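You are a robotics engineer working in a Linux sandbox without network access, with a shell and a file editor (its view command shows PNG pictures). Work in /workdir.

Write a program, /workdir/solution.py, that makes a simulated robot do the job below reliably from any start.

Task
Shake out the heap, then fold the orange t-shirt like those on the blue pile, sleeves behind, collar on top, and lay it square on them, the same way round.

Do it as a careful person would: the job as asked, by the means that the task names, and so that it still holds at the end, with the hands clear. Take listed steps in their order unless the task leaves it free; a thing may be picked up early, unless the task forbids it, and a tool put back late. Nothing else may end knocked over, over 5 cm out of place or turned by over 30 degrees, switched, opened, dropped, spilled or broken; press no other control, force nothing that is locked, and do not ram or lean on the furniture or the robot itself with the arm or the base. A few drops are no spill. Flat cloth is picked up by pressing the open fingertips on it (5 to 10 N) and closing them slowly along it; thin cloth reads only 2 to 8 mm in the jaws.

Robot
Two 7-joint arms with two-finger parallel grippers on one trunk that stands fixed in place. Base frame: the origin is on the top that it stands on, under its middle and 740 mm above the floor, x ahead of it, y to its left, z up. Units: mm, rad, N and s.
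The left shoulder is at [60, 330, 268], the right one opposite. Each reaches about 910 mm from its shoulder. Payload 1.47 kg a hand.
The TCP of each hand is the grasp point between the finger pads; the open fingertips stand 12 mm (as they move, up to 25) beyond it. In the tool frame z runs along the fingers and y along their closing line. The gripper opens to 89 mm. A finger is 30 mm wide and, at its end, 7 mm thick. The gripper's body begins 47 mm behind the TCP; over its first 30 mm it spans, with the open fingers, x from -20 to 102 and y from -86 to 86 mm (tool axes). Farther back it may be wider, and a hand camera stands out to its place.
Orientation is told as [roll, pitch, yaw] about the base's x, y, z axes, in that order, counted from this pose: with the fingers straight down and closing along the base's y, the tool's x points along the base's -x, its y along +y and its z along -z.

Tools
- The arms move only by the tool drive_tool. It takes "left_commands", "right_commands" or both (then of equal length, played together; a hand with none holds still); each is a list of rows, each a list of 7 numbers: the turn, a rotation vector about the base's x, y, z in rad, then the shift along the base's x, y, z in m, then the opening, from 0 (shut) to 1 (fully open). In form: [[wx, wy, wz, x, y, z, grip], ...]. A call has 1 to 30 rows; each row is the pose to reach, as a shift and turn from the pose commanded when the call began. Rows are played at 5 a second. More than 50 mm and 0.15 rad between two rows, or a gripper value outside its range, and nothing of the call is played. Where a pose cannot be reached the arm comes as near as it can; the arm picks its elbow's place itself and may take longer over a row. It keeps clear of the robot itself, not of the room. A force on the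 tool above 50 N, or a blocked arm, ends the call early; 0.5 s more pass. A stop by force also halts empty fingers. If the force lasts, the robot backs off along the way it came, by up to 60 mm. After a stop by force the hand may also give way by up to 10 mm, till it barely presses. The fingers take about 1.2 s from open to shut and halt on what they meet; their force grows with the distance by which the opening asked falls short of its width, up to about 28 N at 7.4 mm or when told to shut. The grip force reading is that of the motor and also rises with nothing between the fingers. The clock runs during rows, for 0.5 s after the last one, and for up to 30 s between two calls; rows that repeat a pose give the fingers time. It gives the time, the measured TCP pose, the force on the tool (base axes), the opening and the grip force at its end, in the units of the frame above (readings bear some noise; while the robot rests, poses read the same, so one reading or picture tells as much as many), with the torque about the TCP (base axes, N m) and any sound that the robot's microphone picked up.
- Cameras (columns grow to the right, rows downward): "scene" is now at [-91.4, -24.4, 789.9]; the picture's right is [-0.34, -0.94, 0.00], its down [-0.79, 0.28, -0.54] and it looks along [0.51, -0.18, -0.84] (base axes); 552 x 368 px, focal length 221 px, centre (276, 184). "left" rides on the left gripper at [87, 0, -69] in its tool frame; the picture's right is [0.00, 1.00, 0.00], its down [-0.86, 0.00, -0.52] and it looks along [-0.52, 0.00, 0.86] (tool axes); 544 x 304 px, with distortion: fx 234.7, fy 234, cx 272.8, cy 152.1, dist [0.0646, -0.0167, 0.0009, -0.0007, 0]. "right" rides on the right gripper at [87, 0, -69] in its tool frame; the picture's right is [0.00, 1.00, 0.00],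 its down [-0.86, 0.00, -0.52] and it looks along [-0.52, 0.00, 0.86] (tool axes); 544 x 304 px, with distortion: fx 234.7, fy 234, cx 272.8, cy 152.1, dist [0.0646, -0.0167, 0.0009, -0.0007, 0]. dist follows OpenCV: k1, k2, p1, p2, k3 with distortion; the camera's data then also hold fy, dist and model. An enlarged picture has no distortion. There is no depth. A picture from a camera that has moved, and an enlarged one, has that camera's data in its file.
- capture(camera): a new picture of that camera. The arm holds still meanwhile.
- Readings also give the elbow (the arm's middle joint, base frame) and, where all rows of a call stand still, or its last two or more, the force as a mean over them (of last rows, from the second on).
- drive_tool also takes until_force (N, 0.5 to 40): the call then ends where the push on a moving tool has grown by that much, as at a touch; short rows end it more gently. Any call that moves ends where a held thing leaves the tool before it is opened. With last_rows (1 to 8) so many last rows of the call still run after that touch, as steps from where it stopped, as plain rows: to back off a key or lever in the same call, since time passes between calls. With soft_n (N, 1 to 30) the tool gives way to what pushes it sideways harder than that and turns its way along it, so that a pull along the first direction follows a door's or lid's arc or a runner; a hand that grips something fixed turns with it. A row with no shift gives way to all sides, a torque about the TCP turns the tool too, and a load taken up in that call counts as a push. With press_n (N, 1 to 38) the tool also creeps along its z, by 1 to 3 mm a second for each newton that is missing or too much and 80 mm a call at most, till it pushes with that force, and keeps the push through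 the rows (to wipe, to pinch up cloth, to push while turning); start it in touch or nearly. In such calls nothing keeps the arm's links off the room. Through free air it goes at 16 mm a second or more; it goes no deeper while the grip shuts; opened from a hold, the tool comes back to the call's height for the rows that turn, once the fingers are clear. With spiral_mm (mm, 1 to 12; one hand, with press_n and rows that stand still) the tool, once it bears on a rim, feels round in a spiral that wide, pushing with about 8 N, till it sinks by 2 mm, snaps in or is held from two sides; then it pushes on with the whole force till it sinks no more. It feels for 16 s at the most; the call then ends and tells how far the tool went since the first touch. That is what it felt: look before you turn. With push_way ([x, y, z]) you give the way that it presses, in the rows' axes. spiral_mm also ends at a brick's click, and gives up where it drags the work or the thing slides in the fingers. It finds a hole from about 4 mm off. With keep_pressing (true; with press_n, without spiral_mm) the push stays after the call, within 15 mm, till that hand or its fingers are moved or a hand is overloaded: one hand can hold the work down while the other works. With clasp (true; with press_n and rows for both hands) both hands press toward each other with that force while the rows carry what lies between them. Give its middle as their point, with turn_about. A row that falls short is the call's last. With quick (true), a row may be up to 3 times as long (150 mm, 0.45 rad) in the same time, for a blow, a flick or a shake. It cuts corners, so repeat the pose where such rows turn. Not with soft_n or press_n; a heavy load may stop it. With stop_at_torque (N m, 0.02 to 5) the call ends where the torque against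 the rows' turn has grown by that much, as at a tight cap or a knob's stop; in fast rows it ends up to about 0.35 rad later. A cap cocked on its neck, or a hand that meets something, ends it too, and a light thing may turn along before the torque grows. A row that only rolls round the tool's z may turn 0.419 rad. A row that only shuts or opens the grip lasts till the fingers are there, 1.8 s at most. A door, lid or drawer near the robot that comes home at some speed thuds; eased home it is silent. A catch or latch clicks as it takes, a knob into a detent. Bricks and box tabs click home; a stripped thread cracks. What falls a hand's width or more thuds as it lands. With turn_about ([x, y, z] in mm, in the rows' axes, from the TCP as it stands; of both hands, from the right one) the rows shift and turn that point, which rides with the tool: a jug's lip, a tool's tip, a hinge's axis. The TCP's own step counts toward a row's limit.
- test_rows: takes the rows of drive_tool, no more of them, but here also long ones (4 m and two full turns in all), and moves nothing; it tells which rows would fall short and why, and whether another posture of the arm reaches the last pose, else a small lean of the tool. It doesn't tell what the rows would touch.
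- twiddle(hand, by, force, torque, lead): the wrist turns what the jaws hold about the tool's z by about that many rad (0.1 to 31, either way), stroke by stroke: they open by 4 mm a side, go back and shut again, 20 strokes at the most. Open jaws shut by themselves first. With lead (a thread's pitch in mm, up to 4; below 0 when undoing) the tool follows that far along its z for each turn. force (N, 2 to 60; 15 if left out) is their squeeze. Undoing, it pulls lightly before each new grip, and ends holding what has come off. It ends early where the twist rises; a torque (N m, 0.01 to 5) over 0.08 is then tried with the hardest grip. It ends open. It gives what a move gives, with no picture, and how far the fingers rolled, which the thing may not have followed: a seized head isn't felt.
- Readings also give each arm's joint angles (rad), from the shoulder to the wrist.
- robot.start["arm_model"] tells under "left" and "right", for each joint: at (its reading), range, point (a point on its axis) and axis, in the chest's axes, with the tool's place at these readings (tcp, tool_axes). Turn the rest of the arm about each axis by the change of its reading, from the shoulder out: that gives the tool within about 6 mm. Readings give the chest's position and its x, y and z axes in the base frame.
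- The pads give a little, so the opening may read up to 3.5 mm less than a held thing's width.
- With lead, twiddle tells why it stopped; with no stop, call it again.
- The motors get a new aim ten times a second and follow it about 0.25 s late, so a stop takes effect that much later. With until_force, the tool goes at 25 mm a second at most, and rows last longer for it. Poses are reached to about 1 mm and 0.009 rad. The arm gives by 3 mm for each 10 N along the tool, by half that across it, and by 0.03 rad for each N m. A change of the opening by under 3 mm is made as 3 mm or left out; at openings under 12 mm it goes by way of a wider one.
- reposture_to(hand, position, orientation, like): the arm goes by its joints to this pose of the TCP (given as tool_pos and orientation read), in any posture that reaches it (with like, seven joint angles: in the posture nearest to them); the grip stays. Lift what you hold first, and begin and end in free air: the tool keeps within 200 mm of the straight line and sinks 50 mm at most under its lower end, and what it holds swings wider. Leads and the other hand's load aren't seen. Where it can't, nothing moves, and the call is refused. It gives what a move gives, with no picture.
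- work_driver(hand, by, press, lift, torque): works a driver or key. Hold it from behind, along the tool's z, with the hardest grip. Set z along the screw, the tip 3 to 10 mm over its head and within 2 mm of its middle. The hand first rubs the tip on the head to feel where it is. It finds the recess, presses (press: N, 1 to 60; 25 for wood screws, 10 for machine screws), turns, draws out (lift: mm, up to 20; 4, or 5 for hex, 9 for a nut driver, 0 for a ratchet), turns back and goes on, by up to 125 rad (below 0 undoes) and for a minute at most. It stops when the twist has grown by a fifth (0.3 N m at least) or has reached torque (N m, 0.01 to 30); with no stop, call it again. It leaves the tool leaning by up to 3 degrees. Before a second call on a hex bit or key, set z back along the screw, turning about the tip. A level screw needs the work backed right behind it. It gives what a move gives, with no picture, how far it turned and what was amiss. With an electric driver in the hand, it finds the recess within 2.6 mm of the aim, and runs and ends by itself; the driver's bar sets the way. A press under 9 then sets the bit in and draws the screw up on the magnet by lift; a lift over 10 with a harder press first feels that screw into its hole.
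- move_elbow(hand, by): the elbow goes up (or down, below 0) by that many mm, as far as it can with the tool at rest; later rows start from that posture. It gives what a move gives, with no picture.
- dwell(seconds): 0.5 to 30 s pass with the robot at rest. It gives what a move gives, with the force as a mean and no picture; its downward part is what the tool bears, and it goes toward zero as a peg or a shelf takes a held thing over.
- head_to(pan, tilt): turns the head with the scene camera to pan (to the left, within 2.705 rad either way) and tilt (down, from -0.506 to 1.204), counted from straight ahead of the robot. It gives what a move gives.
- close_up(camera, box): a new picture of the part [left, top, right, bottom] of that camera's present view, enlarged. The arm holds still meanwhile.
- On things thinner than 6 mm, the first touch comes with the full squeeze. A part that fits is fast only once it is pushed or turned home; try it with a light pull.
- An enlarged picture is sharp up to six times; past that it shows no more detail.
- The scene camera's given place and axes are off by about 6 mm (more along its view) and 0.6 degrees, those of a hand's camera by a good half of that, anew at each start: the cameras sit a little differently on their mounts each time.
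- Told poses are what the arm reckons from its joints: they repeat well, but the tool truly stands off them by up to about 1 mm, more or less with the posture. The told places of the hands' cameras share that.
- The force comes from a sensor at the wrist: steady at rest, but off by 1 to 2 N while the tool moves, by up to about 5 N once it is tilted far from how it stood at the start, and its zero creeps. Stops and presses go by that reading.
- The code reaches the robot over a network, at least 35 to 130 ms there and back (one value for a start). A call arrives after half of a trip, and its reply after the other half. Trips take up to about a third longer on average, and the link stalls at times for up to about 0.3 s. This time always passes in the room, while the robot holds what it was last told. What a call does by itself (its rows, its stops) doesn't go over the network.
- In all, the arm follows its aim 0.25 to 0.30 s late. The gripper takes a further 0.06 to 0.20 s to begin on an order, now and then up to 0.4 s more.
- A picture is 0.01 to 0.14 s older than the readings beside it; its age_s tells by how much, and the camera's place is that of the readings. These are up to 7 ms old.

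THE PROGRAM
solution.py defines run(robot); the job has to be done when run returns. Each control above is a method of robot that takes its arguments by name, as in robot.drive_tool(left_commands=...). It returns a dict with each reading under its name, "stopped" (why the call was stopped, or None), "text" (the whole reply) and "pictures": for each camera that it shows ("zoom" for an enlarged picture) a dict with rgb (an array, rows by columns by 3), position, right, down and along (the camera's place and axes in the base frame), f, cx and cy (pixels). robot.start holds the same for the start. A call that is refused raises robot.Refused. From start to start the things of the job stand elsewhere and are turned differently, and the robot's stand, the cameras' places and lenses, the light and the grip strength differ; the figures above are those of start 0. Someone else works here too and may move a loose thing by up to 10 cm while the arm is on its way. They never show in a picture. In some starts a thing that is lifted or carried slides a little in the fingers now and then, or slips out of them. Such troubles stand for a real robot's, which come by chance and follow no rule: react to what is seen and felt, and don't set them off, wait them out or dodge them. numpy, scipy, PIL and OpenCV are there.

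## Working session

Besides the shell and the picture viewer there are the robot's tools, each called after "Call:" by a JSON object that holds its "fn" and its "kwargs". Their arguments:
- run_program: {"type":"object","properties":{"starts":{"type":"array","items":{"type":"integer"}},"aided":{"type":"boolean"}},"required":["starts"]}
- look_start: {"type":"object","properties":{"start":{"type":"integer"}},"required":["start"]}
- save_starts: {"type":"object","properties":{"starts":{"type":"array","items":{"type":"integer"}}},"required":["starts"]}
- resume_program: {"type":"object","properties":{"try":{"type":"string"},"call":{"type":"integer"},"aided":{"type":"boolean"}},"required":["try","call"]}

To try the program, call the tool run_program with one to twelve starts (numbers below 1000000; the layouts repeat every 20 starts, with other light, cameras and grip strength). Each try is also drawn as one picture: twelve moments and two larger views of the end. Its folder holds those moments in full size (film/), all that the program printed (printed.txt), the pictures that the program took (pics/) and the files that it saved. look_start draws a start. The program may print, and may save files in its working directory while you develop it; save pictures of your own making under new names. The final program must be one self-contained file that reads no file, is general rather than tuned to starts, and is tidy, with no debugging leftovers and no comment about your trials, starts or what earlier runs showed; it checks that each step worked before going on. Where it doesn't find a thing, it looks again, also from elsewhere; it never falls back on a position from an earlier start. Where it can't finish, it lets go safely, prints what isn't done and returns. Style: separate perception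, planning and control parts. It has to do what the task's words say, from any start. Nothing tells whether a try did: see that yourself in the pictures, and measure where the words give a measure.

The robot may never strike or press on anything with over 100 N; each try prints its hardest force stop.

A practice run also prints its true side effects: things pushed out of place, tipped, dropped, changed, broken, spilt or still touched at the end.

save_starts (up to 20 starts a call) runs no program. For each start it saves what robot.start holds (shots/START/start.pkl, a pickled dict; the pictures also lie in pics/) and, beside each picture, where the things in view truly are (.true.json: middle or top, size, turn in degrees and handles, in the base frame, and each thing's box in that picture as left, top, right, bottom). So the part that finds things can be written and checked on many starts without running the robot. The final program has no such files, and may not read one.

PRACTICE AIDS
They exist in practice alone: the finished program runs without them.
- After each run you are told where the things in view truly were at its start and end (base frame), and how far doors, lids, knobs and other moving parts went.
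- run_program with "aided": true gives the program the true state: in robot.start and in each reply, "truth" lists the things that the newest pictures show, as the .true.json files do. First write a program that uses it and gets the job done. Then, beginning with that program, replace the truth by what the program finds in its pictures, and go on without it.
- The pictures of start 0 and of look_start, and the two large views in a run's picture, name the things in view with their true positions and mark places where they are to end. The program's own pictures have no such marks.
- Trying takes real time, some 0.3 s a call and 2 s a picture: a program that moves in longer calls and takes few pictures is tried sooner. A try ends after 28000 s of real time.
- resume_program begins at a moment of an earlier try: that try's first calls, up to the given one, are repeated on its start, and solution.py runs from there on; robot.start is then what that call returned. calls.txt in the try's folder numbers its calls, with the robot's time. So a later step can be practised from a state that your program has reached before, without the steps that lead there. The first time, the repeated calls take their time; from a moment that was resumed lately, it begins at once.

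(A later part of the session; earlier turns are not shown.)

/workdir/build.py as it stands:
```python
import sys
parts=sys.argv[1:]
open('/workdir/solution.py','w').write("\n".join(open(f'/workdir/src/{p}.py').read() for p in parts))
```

View /workdir/tmp/m.png

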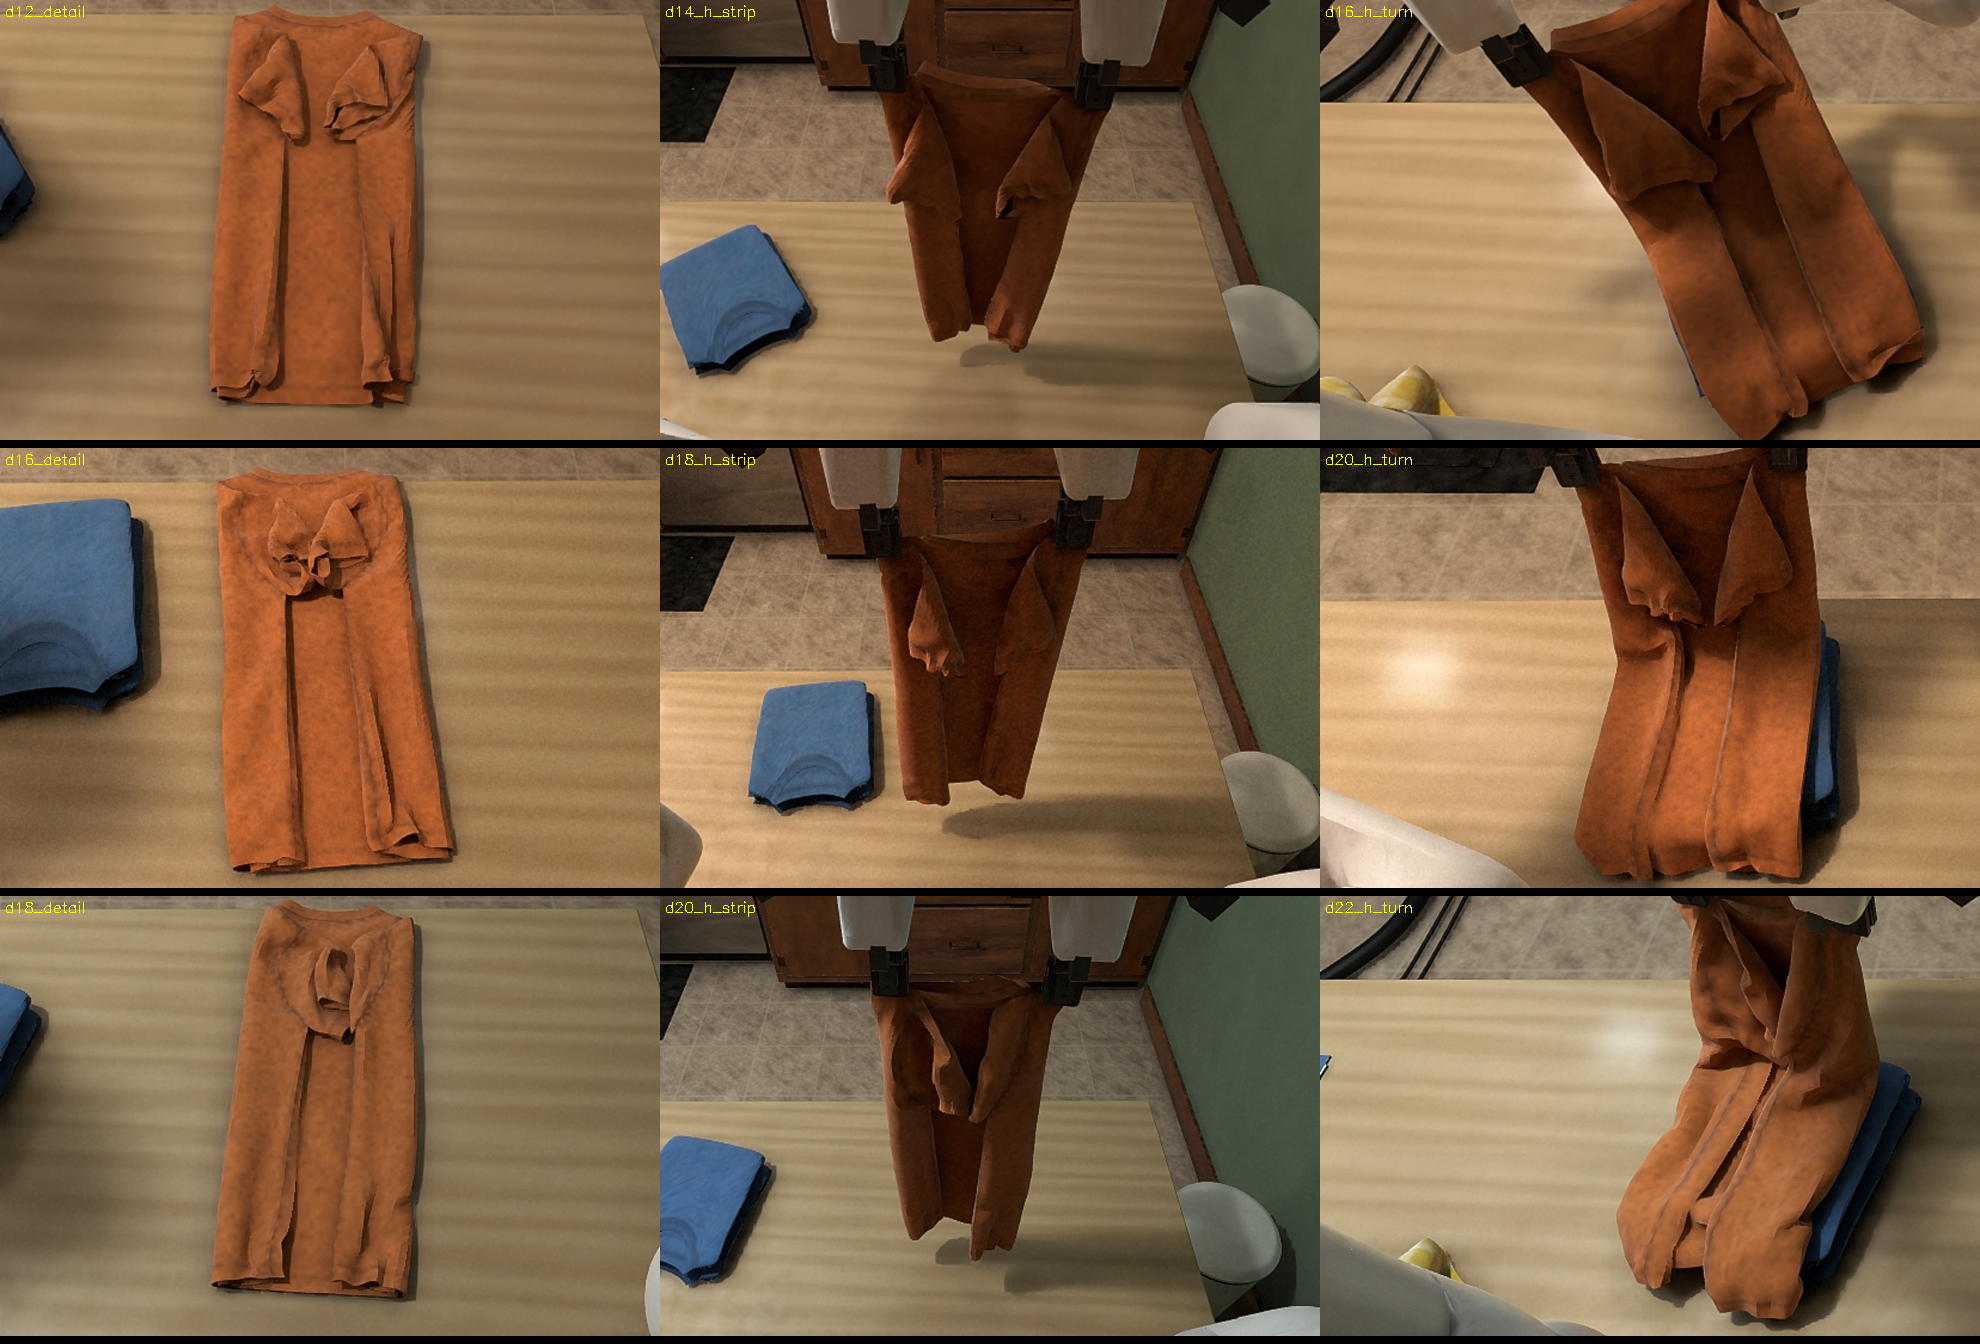

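```bash
cd /workdir && cat b.sh && wc -l src/*.py && cat src/head.py src/see.py
```

```text
cd /workdir && python3 build.py head dbg see plan arms skills job dbg2 var && python3 -m pyflakes solution.py 2>/dev/null; true
  198 src/arms.py
   23 src/dbg.py
   38 src/dbg2.py
   39 src/head.py
  167 src/job.py
  152 src/plan.py
  347 src/see.py
  188 src/skills.py
    1 src/var.py
   24 src/x_common.py
   25 src/x_survey.py
 1202 total
import cv2
import numpy as np
from scipy.optimize import least_squares
from scipy.spatial.transform import Rotation

PI = np.pi
HANDS = ("left", "right")
SHOULDER = {"left": np.array([60.0, 330.0, 268.0]), "right": np.array([60.0, -330.0, 268.0])}


class Trouble(Exception):
    """A step did not work out."""


def unit(v):
    v = np.asarray(v, float)
    return v / max(1e-9, np.linalg.norm(v))


def perp(v):
    """The vector turned a quarter to the left."""
    return np.array([-v[1], v[0]], float)


def angle_of(v):
    return float(np.arctan2(v[1], v[0]))


def heading(a):
    return np.array([np.cos(a), np.sin(a)])


def wrap(a):
    return (a + PI) % (2 * PI) - PI


def dist(a, b):
    return float(np.linalg.norm(np.asarray(a, float) - b))

# ---------------------------------------------------------------------------------------------
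# Perception: pictures are redrawn as maps seen from straight above, in cells of CELL mm.
# ---------------------------------------------------------------------------------------------

CELL = 2.0
ORIGIN = np.array([40.0, -500.0])
GRID = np.stack(np.meshgrid(np.arange(ORIGIN[0], 720, CELL), np.arange(ORIGIN[1], 640, CELL),
                            indexing="ij"), -1)

# A flat t-shirt: along it from the hem, and to the left of its middle.
HALF_SHIRT = [(0, 160), (260, 163), (255, 198), (325, 228), (375, 188), (405, 145), (428, 90),
              (432, 62), (445, 53), (429, 30)]
SHIRT = np.array(HALF_SHIRT + [(a, -b) for a, b in HALF_SHIRT[::-1]], float)
SHIRT_LENGTH, HALF_BODY = SHIRT[:, 0].max(), HALF_SHIRT[0][1]


def project(picture, points):
    """Pixel places of points given in the base frame."""
    ray = np.asarray(points, float) - picture["position"]
    depth = np.maximum(ray @ picture["along"], 1e-3)
    x, y = ray @ picture["right"] / depth, ray @ picture["down"] / depth
    if picture.get("dist") is not None:
        k1, k2, p1, p2, k3 = picture["dist"]
        r2 = np.minimum(x * x + y * y, 2.5)
        radial = 1 + r2 * (k1 + r2 * (k2 + r2 * k3))
        x, y = (x * radial + 2 * p1 * x * y + p2 * (r2 + 2 * x * x),
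                y * radial + p1 * (r2 + 2 * y * y) + 2 * p2 * x * y)
    return np.stack([picture["cx"] + picture["f"] * x,
                     picture["cy"] + picture.get("fy", picture["f"]) * y], -1)


def corrected(picture, error):
    """The picture with its camera shifted and turned by the six numbers of its mount's error."""
    turn = Rotation.from_rotvec(error[3:])
    axes = {name: turn.apply(picture[name]) for name in ("right", "down", "along")}
    return dict(picture, position=picture["position"] + error[:3], **axes)


def camera_error(picture, pixels, places):
    """The likeliest error of a camera's mount, given where it showed some known places."""
    spread = np.array([6.0, 6.0, 10.0, 0.012, 0.012, 0.012])

    def misfit(values):
        off = project(corrected(picture, values * spread), places) - pixels
        return np.append(off.ravel() * 250.0 / picture["f"], values)

    return least_squares(misfit, np.zeros(6), loss="soft_l1", f_scale=2.0).x * spread


def disc(radius):
    size = 2 * int(round(radius / CELL)) + 1
    return cv2.getStructuringElement(cv2.MORPH_ELLIPSE, (size, size))


def grown(mask, by):
    change = cv2.dilate if by > 0 else cv2.erode
    return change(mask.astype(np.uint8), disc(abs(by))) > 0


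def cells_of(points):
    """Places as (column, row) of the map."""
    return np.round((np.asarray(points, float) - ORIGIN) / CELL).astype(np.int32)[..., ::-1].copy()


def painted(polygon):
    return cv2.fillPoly(np.zeros(GRID.shape[:2], np.uint8), [cells_of(polygon)], 1) > 0


def outlines(mask):
    """The outlines of the patches in a mask, in mm, the largest first."""
    found, _ = cv2.findContours(mask.astype(np.uint8), cv2.RETR_EXTERNAL, cv2.CHAIN_APPROX_NONE)
    found = sorted(found, key=cv2.contourArea, reverse=True)
    return [ORIGIN + CELL * c[:, 0, ::-1] for c in found]


def area_of(mask):
    return np.count_nonzero(mask) * CELL ** 2


class Map:
    """One picture redrawn on the level z, its colours told apart against the table's own."""

    def __init__(self, picture, z, rows=None):
        pixels = project(picture, np.dstack([GRID, np.full(GRID.shape[:2], z)])).astype(np.float32) - 0.5
        height, width = picture["rgb"].shape[:2]
        self.seen = ((pixels > 0) & (pixels < (width - 1, (rows or height) - 1))).all(-1)
        self.rgb = cv2.remap(picture["rgb"], pixels[..., 0], pixels[..., 1], cv2.INTER_LINEAR)
        light = np.log(cv2.GaussianBlur(self.rgb.astype(np.float32), (0, 0), 0.7) + 4)
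        red, green, blue = light[..., 0] - light[..., 1], light[..., 1], light[..., 2] - light[..., 1]
        wood = self.seen & (red > 0.05) & (red < 0.36) & (blue < -0.25) & (green > 4.1)
        if np.count_nonzero(wood) < 200:
            raise Trouble("the table is not in view")
        red, green, blue = (c - np.median(c[wood]) for c in (red, green, blue))
        self.light = np.dstack([2 * red, 0.5 * green, 2 * blue])
        self.orange = self.seen & (red > 0.17)
        self.blue = self.seen & (red < -0.3) & (blue > 0.4)
        self.white = self.seen & (red < 0.1) & (red > -0.3) & (blue > 0.17) & (green > -0.35)


def table_edges(view):
    """The x of the table's far edge and the y of its right edge: the first steps in colour outward."""
    bare = view.seen & ~grown(view.orange | view.blue, 10)
    x, y = GRID[:, 0, 0], GRID[0, :, 1]
    edges = []
    for axis, places, band in ((1, x, (y > -330) & (y < 150)), (0, -y, (x > 400) & (x < 560))):
        colour = np.ma.masked_array(view.light, np.dstack([~bare] * 3)).compress(band, axis)
        colour = np.ma.median(colour, axis)
        step = np.ma.abs(colour[6:] - colour[:-6]).sum(1).filled(0.0)
        step[places[3:-3] < (450, 300)[1 - axis]] = 0.0
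        if step.max() < 0.15:
            raise Trouble("the table's edges are not in view")
        edges.append(float(places[3:-3][step > 0.7 * step.max()].min() + CELL))
    return edges[0], -edges[1]


class Cloth:
    """The orange shirt's patch in a map."""

    def __init__(self, view, edges):
        room = (GRID[..., 0] < edges[0] + 45) & (GRID[..., 1] > edges[1] - 8)
        patches = outlines(grown(grown(view.orange & room, -2), 2))
        if not patches or area_of(painted(patches[0])) < 8000:
            raise Trouble("the orange shirt is not in view")
        hull = painted(cv2.convexHull(patches[0].astype(np.float32))[:, 0])
        filled = painted(patches[0])
        self.print = view.white & filled
        self.outline = outlines(filled | (grown(view.white, 2) & hull))[0]
        self.mask = painted(self.outline)
        self.points = GRID[self.mask]
        self.middle = self.points.mean(0)
        self.whole = not (grown(self.mask, 4) & ~view.seen).any()
        self.rgb = view.rgb  #DBG

    def shows_print(self):
        return area_of(self.print) > 700

    def extreme(self, near, way, within=50.0):
        """The outline's point near a place that lies farthest along a way."""
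        gap = np.linalg.norm(self.outline - near, axis=1)
        close = self.outline[gap < max(within, gap.min() + 15)]
        return close[np.argmax(close @ way)]

    def outward(self, point, within=45.0):
        """The way that the cloth points at a place on its outline."""
        return unit(point - self.points[np.linalg.norm(self.points - point, axis=1) < within].mean(0))

    def end(self, frame, across, way=1):
        """The outline's point farthest along a frame (or back along it), that far to the left."""
        local = frame.local(self.outline)
        gap = np.abs(local[:, 1] - across)
        return self.outline[np.argmax(way * local[:, 0] - 20 * np.maximum(gap - 4, 0))]

    def side(self, frame, sign, first, last):
        """The straight line along the left or right edge between two stations of a frame."""
        along, across = frame.local(self.outline).T
        on_side = (along > first) & (along < last) & (sign * across > 0)
        if np.count_nonzero(on_side) < 20:
            raise Trouble("the shirt's side is not where it should be")
        slope, offset = np.polyfit(along[on_side], across[on_side], 1)
        return Frame(frame.place((0, offset)), frame.angle + np.arctan(slope))


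class Frame:
    """A place and a heading on the table."""

    def __init__(self, origin, angle):
        self.origin, self.angle = np.asarray(origin, float), float(angle)
        self.along, self.left = heading(angle), perp(heading(angle))

    def place(self, local):
        return self.origin + np.asarray(local, float) @ np.array([self.along, self.left])

    def local(self, points):
        return (np.asarray(points, float) - self.origin) @ np.array([self.along, self.left]).T


def clipped(polygon, normal, offset):
    """The part of a polygon that lies behind a line."""
    side = polygon @ normal - offset
    kept = []
    for i in range(len(polygon)):
        if (side[i - 1] < 0) != (side[i] < 0):
            kept.append(polygon[i - 1] + (polygon[i] - polygon[i - 1]) * side[i - 1] / (side[i - 1] - side[i]))
        if side[i] < 0:
            kept.append(polygon[i])
    return np.array(kept).reshape(-1, 2)


class Shape:
    """The t-shirt lying somewhere, with all that is beyond one line folded over."""

    CENTRE = np.array([225.0, 0.0])
    STEP, SIZE = 4.0, 200

    def __init__(self, x, y, angle, fold_angle=0.0, fold_offset=400.0):
        self.values = np.array([x, y, angle, fold_angle, fold_offset], float)
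        self.frame = Frame((x, y) - self.CENTRE[0] * heading(angle), angle)
        self.normal = heading(fold_angle)
        self.offset = fold_offset + self.CENTRE @ self.normal
        self.score = 0.0

    def is_folded(self, local):
        return np.asarray(local, float) @ self.normal > self.offset

    def place(self, local):
        """Where points of the flat shirt lie."""
        beyond = np.maximum(np.asarray(local, float) @ self.normal - self.offset, 0.0)
        return self.frame.place(local - 2 * beyond[..., None] * self.normal)

    def parts(self):
        """The outlines of the part that stays and of the one that is folded over."""
        return [self.place(clipped(SHIRT, s * self.normal, s * self.offset)) for s in (1, -1)]

    @classmethod
    def raster(cls, polygons, middle):
        image = np.zeros((cls.SIZE, cls.SIZE), np.uint8)
        for polygon in polygons:
            if len(polygon) > 2:
                fine = ((polygon - middle) / cls.STEP + cls.SIZE / 2) * 16
                cv2.fillPoly(image, [np.round(fine).astype(np.int32)], 1, shift=4)
        return image

    @classmethod
    def signature(cls, image):
        """A raster's middle, and its farthest reach from there in each of 72 directions."""
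        moments = cv2.moments(image, True)
        middle = np.array([moments["m10"], moments["m01"]]) / moments["m00"]
        rim = np.vstack(cv2.findContours(image, cv2.RETR_EXTERNAL, cv2.CHAIN_APPROX_NONE)[0])[:, 0] - middle
        reach = np.zeros(72)
        sector = np.round(np.arctan2(rim[:, 1], rim[:, 0]) * 36 / PI).astype(int) % 72
        np.maximum.at(reach, sector, np.linalg.norm(rim, axis=1))
        return (middle - cls.SIZE / 2) * cls.STEP, reach


def improved(shape, target, middle, free):
    """Climbs to the nearest best overlap with a raster, changing the first `free` values."""
    def scored(values):
        trial = Shape(*values)
        image = Shape.raster(trial.parts(), middle)[:, :target.shape[1]]
        trial.score = np.count_nonzero(image & target) / np.count_nonzero(image | target)
        return trial

    best = scored(shape.values)
    for scale in (1.0, 0.5, 0.25, 0.12):
        steps = np.diag([12.0, 12.0, 0.06, 0.1, 16.0])[:free] * scale
        if free > 3:
            shift = heading(best.values[2] + best.values[3])
            steps = np.vstack([steps, np.array([*(-12 * shift), 0, 0, 12.0]) * scale])
        for _ in range(8):
            before = best
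            for step in (*steps, *-steps):
                trial = scored(best.values + step)
                if trial.score > best.score:
                    best = trial
            if best is before:
                break
    return best


def fit_shirt(cloth, far_edge):
    """The flat shape and the once folded shape that cover the cloth best, up to the table's edge."""
    target = Shape.raster([cloth.outline], cloth.middle)
    _, seen = Shape.signature(target)
    turned = np.array([np.roll(seen, -k) for k in range(72)])
    folds = [(0.0, 400.0)] + [(a, d) for a in np.radians(np.arange(0, 360, 15)) for d in range(0, 220, 25)]
    guesses = []
    for fold in folds:
        middle, reach = Shape.signature(Shape.raster(Shape(0, 0, 0, *fold).parts(), (0, 0)))
        misfit = np.abs(turned - reach).mean(1)
        for k in np.flatnonzero((misfit <= np.roll(misfit, 1)) & (misfit <= np.roll(misfit, -1))):
            place = cloth.middle - Frame((0, 0), k * PI / 36).place(middle)
            guesses.append((misfit[k], (*place, k * PI / 36, *fold)))
    guesses.sort()
    target = target[:, :int(max(far_edge - cloth.middle[0], 0) / Shape.STEP + Shape.SIZE / 2)]
    flat = [improved(Shape(*v), target, cloth.middle, 3) for _, v in guesses if v[4] == 400.0]
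    folded = [improved(Shape(*v), target, cloth.middle, 5) for _, v in guesses[:14]]
    return max(flat, key=lambda s: s.score), max(folded + flat, key=lambda s: s.score)


def shift_between(cloth, view, point, radius=60.0, most=36.0):
    """How far the cloth round a point lies from where it was seen before, and the share that disagrees."""
    column, row = cells_of(point)
    r, m = int(radius / CELL), int(most / CELL)

    def cut(mask, half):
        return np.pad(mask.astype(np.float32), half)[row:row + 2 * half + 1, column:column + 2 * half + 1]

    weight = cut(view.seen, r) * disc(radius)
    if weight.sum() < 0.3 * disc(radius).sum():
        raise Trouble("the place to pinch is not in the hand's view")
    now = cut(view.orange | (view.white & grown(cloth.print, most)), r)
    wrong = cv2.matchTemplate(cut(cloth.mask, r + m), weight * (1 - 2 * now), cv2.TM_CCORR)
    wrong = (wrong + (weight * now).sum()) / weight.sum()
    shifts = -CELL * (np.dstack(np.indices(wrong.shape)) - m)
    best = np.unravel_index(np.argmin(wrong + 6e-5 * (shifts ** 2).sum(-1)), wrong.shape)
    return shifts[best], float(wrong[best])


class Box:
    """The smallest rectangle round an outline. Its frame is in its middle and heads nearest to an angle."""

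    def __init__(self, outline, near):
        middle, size, degrees = cv2.minAreaRect(outline.astype(np.float32))
        quarters = round(wrap(near - np.radians(degrees)) / (PI / 2))
        self.frame = Frame(middle, wrap(np.radians(degrees) + quarters * PI / 2))
        self.length, self.width = size[::-1] if quarters % 2 else size
        self.fill = cv2.contourArea(outline.astype(np.float32)) / (self.length * self.width)

    def corners(self, margin=0.0):
        half = np.array([self.length, self.width]) / 2 + margin
        return self.frame.place(half * [(-1, 1), (1, 1), (1, -1), (-1, -1)])


class Pile(Box):
    """The top shirt of the pile. Its frame heads from the collar, where it is less square, to the fold."""

    def __init__(self, outline, top):
        box = Box(outline, 0.0)
        frame = Frame(box.frame.origin, box.frame.angle + (PI / 2 if box.width > box.length else 0.0))
        along = frame.local(GRID[painted(outline)])[:, 0]
        ends = [np.count_nonzero(s * along > max(box.length, box.width) / 2 - 18) for s in (1, -1)]
        super().__init__(outline, frame.angle + (PI if ends[0] < ends[1] else 0.0))
        self.top = top


def blue_outline(view, near):
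    """The outline of the shirt-sized blue patch nearest to a place."""
    patches = [c for c in outlines(grown(grown(view.blue, -4), 4))[:4] if 25000 < area_of(painted(c)) < 90000]
    if not patches:
        raise Trouble("the blue pile is not in view")
    return min(patches, key=lambda c: dist(c.mean(0), near))


def measure_pile(pictures, near):
    """The pile from two pictures taken above it: its rim lies on the level where both agree."""
    levels = (20.0, 60.0)
    gaps = []
    for z in levels:
        first, second = (GRID[painted(blue_outline(Map(p, z), near))].mean(0) for p in pictures)
        gaps.append(first - second)
    change = gaps[1] - gaps[0]
    rim = levels[0] - (levels[1] - levels[0]) * (gaps[0] @ change) / (change @ change)
    if not 5 < rim < 150:
        raise Trouble("the pile's height is unclear")
    both = [painted(blue_outline(Map(p, rim), near)) for p in pictures]
    return Pile(outlines(both[0] & both[1])[0], rim + 10.0)
```

```bash
cd /workdir && cat src/plan.py src/arms.py
```

```text
# ---------------------------------------------------------------------------------------------
# Planning: where to pinch, and where to take what is pinched.
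# ---------------------------------------------------------------------------------------------

class Grip:
    """A pinch at a place, with the jaws closing along a way from an opening."""

    def __init__(self, place, closing, opening):
        self.place, self.closing, self.opening = np.asarray(place, float), closing, opening

    def drag(self):
        """How far from the place the cloth lies that the closing fingers bring there."""
        return self.opening / 2 + 2


def uncrossed(grips):
    """Whether the left hand can take the first grip while the right hand takes the second."""
    return unit(grips[0].place - grips[1].place)[1] > -0.25


def left_first(grips):
    return sorted(grips, key=lambda g: 0.3 * g.place[0] - g.place[1])


def tip_grips(cloth, far_edge):
    """The two ends of a heap that lie farthest apart."""
    rim = cloth.outline[cloth.outline[:, 0] < far_edge + 10]
    gaps = np.linalg.norm(rim[:, None] - rim, axis=2)
    tips = [rim[i] for i in np.unravel_index(np.argmax(gaps), gaps.shape)]
    return left_first([Grip(p - 20 * cloth.outward(p), perp(cloth.outward(p)), 55) for p in tips])


def hem_corner(cloth, frame, sign):
    return cloth.extreme(frame.place((0, sign * HALF_BODY)), sign * frame.left - frame.along, 80)


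def hem_grips(cloth, frame):
    corners = [hem_corner(cloth, frame, sign) for sign in (1, -1)]
    left = unit(corners[0] - corners[1])
    along = -perp(left)
    return left_first([Grip(c - 18 * sign * left + 12 * along, along, 42) for c, sign in zip(corners, (1, -1))])


def shoulder_grip(cloth, frame, sign):
    along, across = frame.local(cloth.outline).T
    widest = np.max(sign * across[along > along.max() - 190])
    return Grip(cloth.end(frame, sign * min(180, widest - 22)) - 10 * frame.along, frame.along, 44)


def side_grips(cloth, frame):
    """Shoulder and hem of the side that the arms reach with more room."""
    pairs = []
    for sign in (1, -1):
        top = cloth.end(frame, sign * 160) - 18 * frame.along - 8 * sign * frame.left
        hem = hem_corner(cloth, frame, sign) + 18 * frame.along - 12 * sign * frame.left
        pairs.append([Grip(top, frame.left, 44), Grip(hem, frame.left, 42)])
    return max(pairs, key=lambda pair: min(dist(g.place, SHOULDER[h][:2]) for g, h in zip(pair, HANDS)))


def next_hold(cloth, shape, last, far_edge):
    """The name and the grips of the hold that brings the shirt nearer to lying flat, face down."""
    if shape.score < 0.84:
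        return "tips", tip_grips(cloth, far_edge)
    hem_free = not shape.is_folded([(30, 140), (30, -140)]).any()
    top_free = not shape.is_folded([(350, 150), (350, -150)]).any()
    if hem_free and (last == "shoulders again" or last not in ("hem", "side") and not top_free):
        return "hem", hem_grips(cloth, shape.frame)
    name = "shoulders again" if last == "shoulders" else "shoulders"
    grips = [shoulder_grip(cloth, shape.frame, sign) for sign in (1, -1)]
    if cloth.shows_print():
        grips.reverse()
    if uncrossed(grips):
        return name, grips
    sideways = side_grips(cloth, shape.frame)
    return ("side", sideways) if uncrossed(sideways) else (name, grips[::-1])


def free_lane(pile, outline, hem_x, margin):
    """The y nearest to the robot's middle at which an outline lies clear of the pile."""
    taken = painted(pile.corners(margin))
    lanes = np.arange(-20.0, -221.0, -10.0)
    return next((y for y in lanes if not (painted(outline + (hem_x, y)) & taken).any()), lanes[-1])


def lay_path(hold, lane, far_edge):
    """Where the middle between the hands goes to lay the hanging shirt out: x, y and z."""
    if hold == "tips":
        lane = max(lane, -150)
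        return [(200, lane, 430), (290, lane, 370), (far_edge - 40, lane, 75)]
    if hold == "hem":
        near = 205 if lane > -70 else 270
        return [(far_edge + 25, lane, 470), (far_edge - 50, lane, 400), (near, lane, near - 150)]
    if hold == "side":
        lane = min(-80, lane - 30)
    end = far_edge - 52
    return [(end - 370, lane, 425), (end - 325, lane, 385), (end - 40, lane, 70), (end, lane, 32)]


def lies_ready(cloth, flat, lane, far_edge):
    """Whether the shirt lies flat and face down, its collar ahead, where both hands can fold it."""
    hem_x, y = flat.frame.origin
    return (flat.score > 0.92 and not cloth.shows_print() and abs(wrap(flat.frame.angle)) < 0.2
            and 120 < hem_x < far_edge - 385 and abs(y - lane) < 60)


def side_fold(cloth, frame, sign, half_width):
    """The grips for folding one side in, the way that it goes, and each hand's distance from the fold."""
    seam = cloth.side(frame, sign, 30, 220)
    out = sign * seam.left
    inset = P["inset"]  #DBG
    sleeve = cloth.extreme(frame.place((320, sign * 230)), out, 90)
    grips = [Grip(sleeve - (inset + 4) * out - 6 * seam.along, out, 40),
             Grip(hem_corner(cloth, frame, sign) - inset * out + 18 * seam.along, out, 40)][::sign]
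    radii = [HALF_BODY + (g.place - seam.origin) @ out - g.drag() - half_width + 3 for g in grips]
    return grips, -out, radii


def end_grips(cloth, box, way, inset, opening):
    """The two corners at the far (way 1) or near (way -1) end of a folded shirt."""
    frame = box.frame
    sides = [cloth.side(frame, sign, *sorted(way * (box.length / 2 - np.array([35.0, 130.0])))) for sign in (1, -1)]
    across = [frame.local(s.place((way * box.length / 2, 0)))[1] for s in sides]
    half = max((across[0] - across[1]) / 2 - 14, 78)
    return [Grip(cloth.end(frame, np.mean(across) + sign * half, way) - way * inset * frame.along,
                 frame.along, opening) for sign in (1, -1)]


def arc(radius, short=0.0):
    """Shifts onward and up that turn a flap over its fold, ending an angle short of flat."""
    turns = np.linspace(0, PI - short, 9)[1:]
    share = turns / turns[-1]
    return list(zip(radius * (1 - np.cos(turns)), radius * np.sin(turns) * (0.75 + 0.25 * share ** 4) + 8 * share))


def yaws_for(grips, line):
    """Each hand's yaw: its wrist has room to turn the grips to a line, and the cameras don't meet."""
    span = grips[0].place - grips[1].place
    turn = wrap(line - angle_of(span))
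    options = []
    for hand, grip, sign in zip(HANDS, grips, (1, -1)):
        middle = middle_yaw(hand, grip.place)
        later = middle_yaw(hand, (350, -50 + sign * np.linalg.norm(span) / 2)) if turn else middle
        yaws = [middle + wrap(angle_of(s * grip.closing) - PI / 2 - middle) for s in (1, -1)]
        options.append([(yaw, max(abs(yaw - middle), abs(yaw + turn - later) - 0.3),
                         max(0.0, sign * heading(yaw) @ unit(span))) for yaw in yaws])

    def cost(pair):
        room = np.linalg.norm(span) - 135 - 58 * (pair[0][2] + pair[1][2])
        return pair[0][1] + pair[1][1] + max(0.0, -room)

    return [option[0] for option in min(((a, b) for a in options[0] for b in options[1]), key=cost)]

# ---------------------------------------------------------------------------------------------
# Control
# ---------------------------------------------------------------------------------------------

FULL_OPEN = 88.8
TIP = 24.0                       # fingertips beyond the TCP when half shut or shut
UPPER_ARM, FOREARM = 297.7, 351.2
YAW_PLAY = 2.85                  # how far the wrist rolls from its middle
PARK = {"left": (380.0, 480.0, 300.0), "right": (380.0, -480.0, 300.0)}


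def middle_yaw(hand, p):
    """The tool's yaw at p with the wrist in the middle of its range."""
    return angle_of(np.asarray(p[:2]) - SHOULDER[hand][:2]) + PI


def rotation_of(yaw, lean):
    """Lean is the way that the fingers swing out from straight down, times the angle."""
    return Rotation.from_rotvec([lean[1], -lean[0], 0.0]) * Rotation.from_euler("z", yaw)


def lean_to_reach(hand, p, lean=(0.0, 0.0)):
    """The lean nearest to the wished one that leaves the arm neither stretched nor folded back."""
    offset = np.asarray(p, float) - SHOULDER[hand]
    extra = np.arange(-0.8, 1.2, 0.01)
    leans = np.asarray(lean, float) + extra[:, None] * unit(offset[:2])
    tilt = np.linalg.norm(leans, axis=1, keepdims=True) + 1e-9
    fingers = np.hstack([leans / tilt * np.sin(tilt), -np.cos(tilt)])
    flange = offset - 246.0 * fingers
    outward = np.append(unit(offset[:2]), 0.3)
    side = outward - fingers * (fingers @ outward)[:, None]
    wrist = flange - 76.0 * side / np.linalg.norm(side, axis=1, keepdims=True)
    reach = np.linalg.norm(wrist, axis=1)
    bend = np.arccos(np.clip((UPPER_ARM ** 2 + reach ** 2 - FOREARM ** 2) / (2 * UPPER_ARM * reach), -1, 1))
    elbow = UPPER_ARM * np.cos(np.arctan2(wrist[:, 2], wrist[:, :2] @ outward[:2]) + bend)
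    strain = np.maximum(0.0, np.maximum(160.0 - reach, reach - 622.0)) + np.maximum(0.0, -135.0 - elbow)
    return leans[np.argmin(strain + np.abs(extra))]


class Arms:
    """Moves both hands along way points and checks that they got there.

    A pose is [x, y, z, yaw, lean x, lean y, opening]. A way point is a dict that changes any of
    p (position), z, by (a shift), yaw, lean and w (opening), in at least n rows.
    """

    def __init__(self, robot):
        self.robot = robot
        self.reply = robot.start
        self.pose, self.wish = {}, {}
        for hand in HANDS:
            width = self.width(hand)
            self.pose[hand] = np.array([0, 0, 0, 0, 0, 0, width if width > 15 else 0.0])
        self.sync()

    def call(self, name, **args):
        t = time.time()  #DBG
        reply = getattr(self.robot, name)(**args)
        log_call(self, name, reply, t)  #DBG
        if "left_tool_pos" in reply:
            self.reply = reply
        return reply

    def sync(self):
        """Takes the measured poses as the commanded ones."""
        for hand in HANDS:
            p = np.array(self.reply[hand + "_tool_pos"], float)
            turn = Rotation.from_euler("xyz", self.reply[hand + "_orientation"])
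            fingers = turn.apply([0.0, 0.0, -1.0])
            lean = unit(fingers[:2]) * np.arctan2(np.hypot(*fingers[:2]), -fingers[2])
            yaw = (rotation_of(0.0, lean).inv() * turn).as_rotvec()[2]
            roll = self.reply[hand + "_joint angles"][6] * (1 if hand == "left" else -1)
            near = middle_yaw(hand, p) + roll
            p[2] -= 0.3 * max(0.0, self.force(hand)[2] - 1.0)
            self.pose[hand] = np.array([*p, near + wrap(yaw - near), *lean, self.pose[hand][6]])
            self.wish[hand] = self.pose[hand] * [1, 1, 1, 1, 0, 0, 1]

    def at(self, hand):
        return self.pose[hand][:3].copy()

    def yaw(self, hand):
        return self.wish[hand][3]

    def width(self, hand):
        return self.reply[hand + "_width"]

    def force(self, hand):
        return np.array(self.reply[hand + "_ft_force"], float)

    @staticmethod
    def feasible(hand, wish):
        pose = wish.copy()
        middle = middle_yaw(hand, wish)
        pose[3] = np.clip(wish[3], middle - YAW_PLAY, middle + YAW_PLAY)
        pose[4:6] = lean_to_reach(hand, wish[:3], wish[4:6])
        return pose

    def move(self, ways, step=48.0, hold=0, **options):
        """Plays the way points of each hand in `ways` together."""
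        ways = {h: [w] if isinstance(w, dict) else w for h, w in ways.items()}
        turn = 0.4 if options.get("quick") else 0.14
        poses = {h: [] for h in ways}
        for index in range(max(len(w) for w in ways.values())):
            goal, rows = {}, 1
            for hand, way in ways.items():
                point = way[index] if index < len(way) else {}
                g = goal[hand] = self.wish[hand].copy()
                g[:len(point.get("p", ()))] = point.get("p", ())
                g[2] = point.get("z", g[2])
                g[:3] += point.get("by", 0.0)
                g[3], g[4:6] = point.get("yaw", g[3]), point.get("lean", g[4:6])
                g[6] = point.get("w", g[6])
                change = g - self.wish[hand]
                rows = max(rows, point.get("n", 1), int(np.ceil(np.linalg.norm(change[:3]) / step)),
                           int(np.ceil(np.linalg.norm(change[3:6]) / turn)))
            for hand in ways:
                for wish in np.linspace(self.wish[hand], goal[hand], rows + 1)[1:]:
                    poses[hand].append(self.feasible(hand, wish))
                self.wish[hand] = goal[hand]
        for hand in ways:
            poses[hand] += [poses[hand][-1]] * hold
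        while next(iter(poses.values())):
            if self.play(poses, options):
                break

    def rows_for(self, poses, scale):
        """Up to 30 rows for each hand; puts poses in between where a step is too long."""
        rows = {h: [] for h in poses}
        last = {h: np.zeros(6) for h in poses}
        back = {h: rotation_of(self.pose[h][3], self.pose[h][4:6]).inv() for h in poses}
        done = 0
        while done < min(30, len(next(iter(poses.values())))):
            new = {}
            for hand in poses:
                pose = poses[hand][done]
                turn = (rotation_of(pose[3], pose[4:6]) * back[hand]).as_rotvec()
                new[hand] = np.append(turn, (pose[:3] - self.pose[hand][:3]) / 1000)
            if done and any(np.linalg.norm(last[h][:3]) > 2.6 for h in poses):
                break
            if any(dist(new[h][:3], last[h][:3]) > 0.149 * scale
                   or dist(new[h][3:], last[h][3:]) > 0.0499 * scale for h in poses):
                for hand in poses:
                    before = poses[hand][done - 1] if done else self.pose[hand]
                    poses[hand].insert(done, (before + poses[hand][done]) / 2)
                continue
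            for hand in poses:
                grip = np.clip(poses[hand][done][6] / FULL_OPEN, 0.0, 1.0)
                rows[hand].append([float(v) for v in (*new[hand], grip)])
            last, done = new, done + 1
        return rows

    def play(self, poses, options):
        """Plays and removes the first poses. True if the call ended at the asked force."""
        rows = self.rows_for(poses, 3 if options.get("quick") else 1)
        reply = self.call("drive_tool", **{h + "_commands": r for h, r in rows.items()}, **options)
        for hand in poses:
            self.pose[hand] = poses[hand][len(rows[hand]) - 1]
            del poses[hand][:len(rows[hand])]
        miss = max(dist(reply[h + "_tool_pos"], self.pose[h][:3]) for h in poses)
        stopped = reply["stopped"]
        if stopped or miss > 10 or "press_n" in options:
            self.sync()
        if stopped and "until_force" in options and "as was asked" in stopped:
            return True
        if stopped:
            raise Trouble(stopped)
        if miss > 25 and "press_n" not in options:
            raise Trouble("a hand fell short by %.0f mm" % miss)
        return False

    def straighten(self, hand):
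        """Brings an arm whose elbow has wandered back to its upright posture."""
        joints = self.reply[hand + "_joint angles"]
        if max(abs(joints[2]), abs(joints[4])) < 0.6:
            return
        sign = 1 if hand == "left" else -1
        middle = middle_yaw(hand, self.at(hand))
        like = [sign * (PI - middle), 0.0, 0.0, 1.7, 0.0, 1.5, sign * (self.pose[hand][3] - middle)]
        try:
            self.call("reposture_to", hand=hand, position=list(self.reply[hand + "_tool_pos"]),
                      orientation=list(self.reply[hand + "_orientation"]), like=like)
        except self.robot.Refused:
            log("reposture refused")  #DBG
            return
        self.sync()

    def park(self, hands=HANDS):
        """Takes the empty hands out of the head camera's view."""
        ways = {}
        for hand in hands:
            middle = middle_yaw(hand, PARK[hand])
            yaw = np.clip(self.yaw(hand), middle - 1.6, middle + 1.6)
            ways[hand] = dict(p=PARK[hand], yaw=yaw, lean=(0, 0))
        self.move(ways, step=110, hold=1, quick=True)
        self.sync()
        for hand in hands:
            self.straighten(hand)
```

```bash
cd /workdir && cat src/skills.py
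```

```text
class Eyes:
    """Takes the pictures, and learns the head camera's error from what the hands' cameras see."""

    AREA = [(x, y, 0) for x in (120, 610) for y in (-440, 250)]

    def __init__(self, arms):
        self.arms = arms
        self.error, self.pixels, self.places = np.zeros(6), [], []
        arms.park()
        arms.call("head_to", pan=0.0, tilt=0.9)
        self.scene = self.picture("scene")
        self.bare = self.enlarged(self.AREA)
        self.edges = table_edges(Map(self.bare, 0))

    def picture(self, camera):
        return self.arms.call("capture", camera=camera)["pictures"][camera]

    def enlarged(self, places):
        pixels = np.clip(project(self.scene, places), 0, self.scene["rgb"].shape[1::-1])
        box = [int(v) for v in (*pixels.min(0), *pixels.max(0))]
        return corrected(self.arms.call("close_up", camera="scene", box=box)["pictures"]["zoom"], self.error)

    def from_above(self, hand, place, height, aside=0.0):
        """A picture from a hand's camera that looks down on a place, from over it or from aside."""
        middle = middle_yaw(hand, place)
        yaw = middle + PI / 2 * (1 if self.arms.yaw(hand) > middle else -1)
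        side, tilt = -heading(yaw), 0.37 - np.arctan2(aside, height)
        tcp = place + side * (aside - 87 * np.cos(tilt) + 69 * np.sin(tilt))
        z = height - 87 * np.sin(tilt) - 69 * np.cos(tilt)
        self.arms.move({hand: dict(p=(*tcp, z), yaw=yaw, lean=side * tilt, w=FULL_OPEN)},
                       step=110, hold=2, quick=True)
        return self.picture(hand)

    def cloth(self):
        """The shirt as the head sees it, with the arms out of the way."""
        self.arms.park()
        cloth = Cloth(Map(self.enlarged(self.AREA), 5), self.edges)
        cloth.by_head = True
        return cloth

    def heap(self, cloth):
        """The shirt from straight above, where its height hides nothing, if one picture takes it in."""
        hand = "left" if cloth.middle[1] > 50 else "right"
        close = Cloth(Map(self.from_above(hand, cloth.middle - (20, 0), 430), 8, 190), self.edges)
        close.by_head = False
        return close if close.whole else cloth

    def pile_place(self):
        """The middle of the pile's patch as the head sees it."""
        view = Map(corrected(self.picture("scene"), self.error), 30)
        return GRID[painted(blue_outline(view, (400, 0)))].mean(0)

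    def pile(self):
        place = self.pile_place()
        pile = measure_pile([self.from_above("left", place, 400, aside) for aside in (0.0, 110.0)], place)
        log("  pile", pile.frame.origin.round(), round(np.degrees(pile.frame.angle) + 90), round(pile.width), round(pile.length), round(pile.top))  #DBG
        return pile

    def check(self, cloth, grips, most_wrong):
        """Where the grips truly lie, as seen by the hands that hover over them."""
        places = []
        for hand, grip in zip(HANDS, grips):
            shift, wrong = shift_between(cloth, Map(self.picture(hand), 4, 165), grip.place)
            log("  shift", hand, shift, round(wrong, 3))  #DBG
            if wrong > most_wrong or np.abs(shift).max() > 32:
                raise Trouble("the shirt no longer lies where it was seen")
            places.append(grip.place + shift)
        if cloth.by_head:
            self.pixels += [project(corrected(self.scene, self.error), (*g.place, 5)) for g in grips]
            self.places += [(*place, 5) for place in places]
        return places

    def learn(self):
        if self.places:
            before = corrected(self.bare, -self.error)
            self.error = camera_error(self.scene, np.array(self.pixels), np.array(self.places))
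            self.bare = corrected(before, self.error)
            self.edges = table_edges(Map(self.bare, 0))
            log("  edges", self.edges, self.error.round(3))  #DBG


class Hands:
    """What the two hands do with cloth."""

    HOVER = 130.0

    def __init__(self, arms, eyes):
        self.arms, self.eyes = arms, eyes

    def both(self, way, **options):
        self.arms.move({hand: way for hand in HANDS}, **options)

    def holds(self, hand):
        return self.arms.pose[hand][6] < 1 and self.arms.width(hand) > 0.8

    def line(self):
        """The middle between the hands, the angle from the right one to the left one, and their distance."""
        left, right = (self.arms.at(hand) for hand in HANDS)
        return (left + right) / 2, angle_of(left - right), dist(left[:2], right[:2])

    def hover(self, grips, line=None):
        yaws = yaws_for(grips, angle_of(grips[0].place - grips[1].place) if line is None else line)
        self.arms.move({hand: [dict(p=(*g.place, 210), yaw=yaw, lean=(0, 0), w=g.opening), dict(z=self.HOVER)]
                        for hand, g, yaw in zip(HANDS, grips, yaws)}, step=110, hold=2, quick=True)

    def pinch(self, cloth, grips, line=None, level=0.0, most_wrong=0.15):
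        """Presses both open hands on the cloth and closes them along it."""
        self.hover(grips, line)
        places = self.eyes.check(cloth, grips, most_wrong)
        self.eyes.learn()
        self.arms.move({hand: [dict(p=(*place, level + 70)), dict(z=level + TIP + 16), dict(z=level + TIP + 6)]
                        for hand, place in zip(HANDS, places)}, step=60)
        self.both([dict(n=3), dict(w=0, n=4)], press_n=7)
        self.check_hold()

    def check_hold(self):
        if not all(self.holds(hand) for hand in HANDS):
            raise Trouble("a hand holds no cloth")

    def carry(self, middles, angle=None, span=None, **options):
        """Takes the middle between the hands along a path; they turn and part on the way to its last point."""
        start, first_angle, first_span = self.line()
        turn = 0.0 if angle is None else wrap(angle - first_angle)
        span = first_span if span is None else span
        middles = np.array(middles, float)
        if abs(turn) > 0.3:
            last = middles[-2] if len(middles) > 1 else start
            count = int(np.ceil(abs(turn) / 0.3))
            shares = np.append(np.zeros(len(middles) - 1), np.arange(1, count + 1) / count)
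            middles = np.vstack([middles[:-1], np.linspace(last, middles[-1], count + 1)[1:]])
        else:
            shares = np.append(np.zeros(len(middles) - 1), 1.0)
        ways = {hand: [] for hand in HANDS}
        for middle, share in zip(middles, shares):
            half = heading(first_angle + share * turn) * (first_span + share * (span - first_span)) / 2
            for hand, sign in zip(HANDS, (1, -1)):
                ways[hand].append(dict(p=(*(middle[:2] + sign * half), middle[2]),
                                       yaw=self.arms.yaw(hand) + share * turn))
        self.arms.move(ways, **options)
        self.check_hold()

    def shake(self, by, times=2):
        by = np.array(by, float)
        self.both([dict(by=-by), dict(by=by)] * times, step=149, quick=True)
        self.check_hold()

    def stretch(self, most):
        """Parts the hands until the cloth between them is taut, and eases it again."""
        middle = self.line()[0]
        self.carry([middle], span=most, until_force=3)
        self.carry([middle], span=self.line()[2] - 7)

    def release(self, onward, opening=36.0, hands=HANDS):
        """Opens so that the finger on the cloth's side stays where it is, and rises."""
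        shift = np.append(np.asarray(onward, float) * opening / 2, 0.0)
        self.arms.move({hand: [dict(w=opening, by=shift, n=3), dict(n=1), dict(by=(0, 0, 100))] for hand in hands})

    def turn_over(self, way, radii, short):
        self.arms.move({hand: [dict(p=self.arms.at(hand) + (*(onward * way), up)) for onward, up in arc(radius, short)]
                        for hand, radius in zip(HANDS, radii)})
        self.check_hold()
        self.release(way)

    def slide(self, grips, by):
        """Presses the cloth and draws it along the table."""
        self.hover(grips)
        self.both([dict(z=70), dict(z=TIP + 16), dict(z=TIP + 6)], step=60)
        self.both([dict(n=3), dict(by=(*by, 0))], step=20, press_n=4)
        self.both([dict(by=(0, 0, 100))])

    def let_go(self, lane):
        """Lays whatever is still held on the free part of the table, and lifts the hands clear."""
        self.arms.sync()
        holding = [hand for hand in HANDS if self.holds(hand)]
        low = [hand for hand in holding if self.arms.at(hand)[2] < 60]
        free = [hand for hand in HANDS if hand not in holding or len(low) == len(holding)]
        if free:
            self.arms.move({hand: [dict(w=45), dict(z=max(self.arms.at(hand)[2], 170))] for hand in free})
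            self.arms.park(free)
        if len(free) == 1:
            self.arms.move({holding[0]: [dict(z=450), dict(p=(270, lane, 450)), dict(p=(490, lane, 70))]})
        elif not free:
            self.carry([(*self.line()[0][:2], 450), (270, lane, 450)], PI / 2)
            self.carry([(490, lane, 70)])
        if len(free) < 2:
            self.release((1, 0), 45, holding)
```

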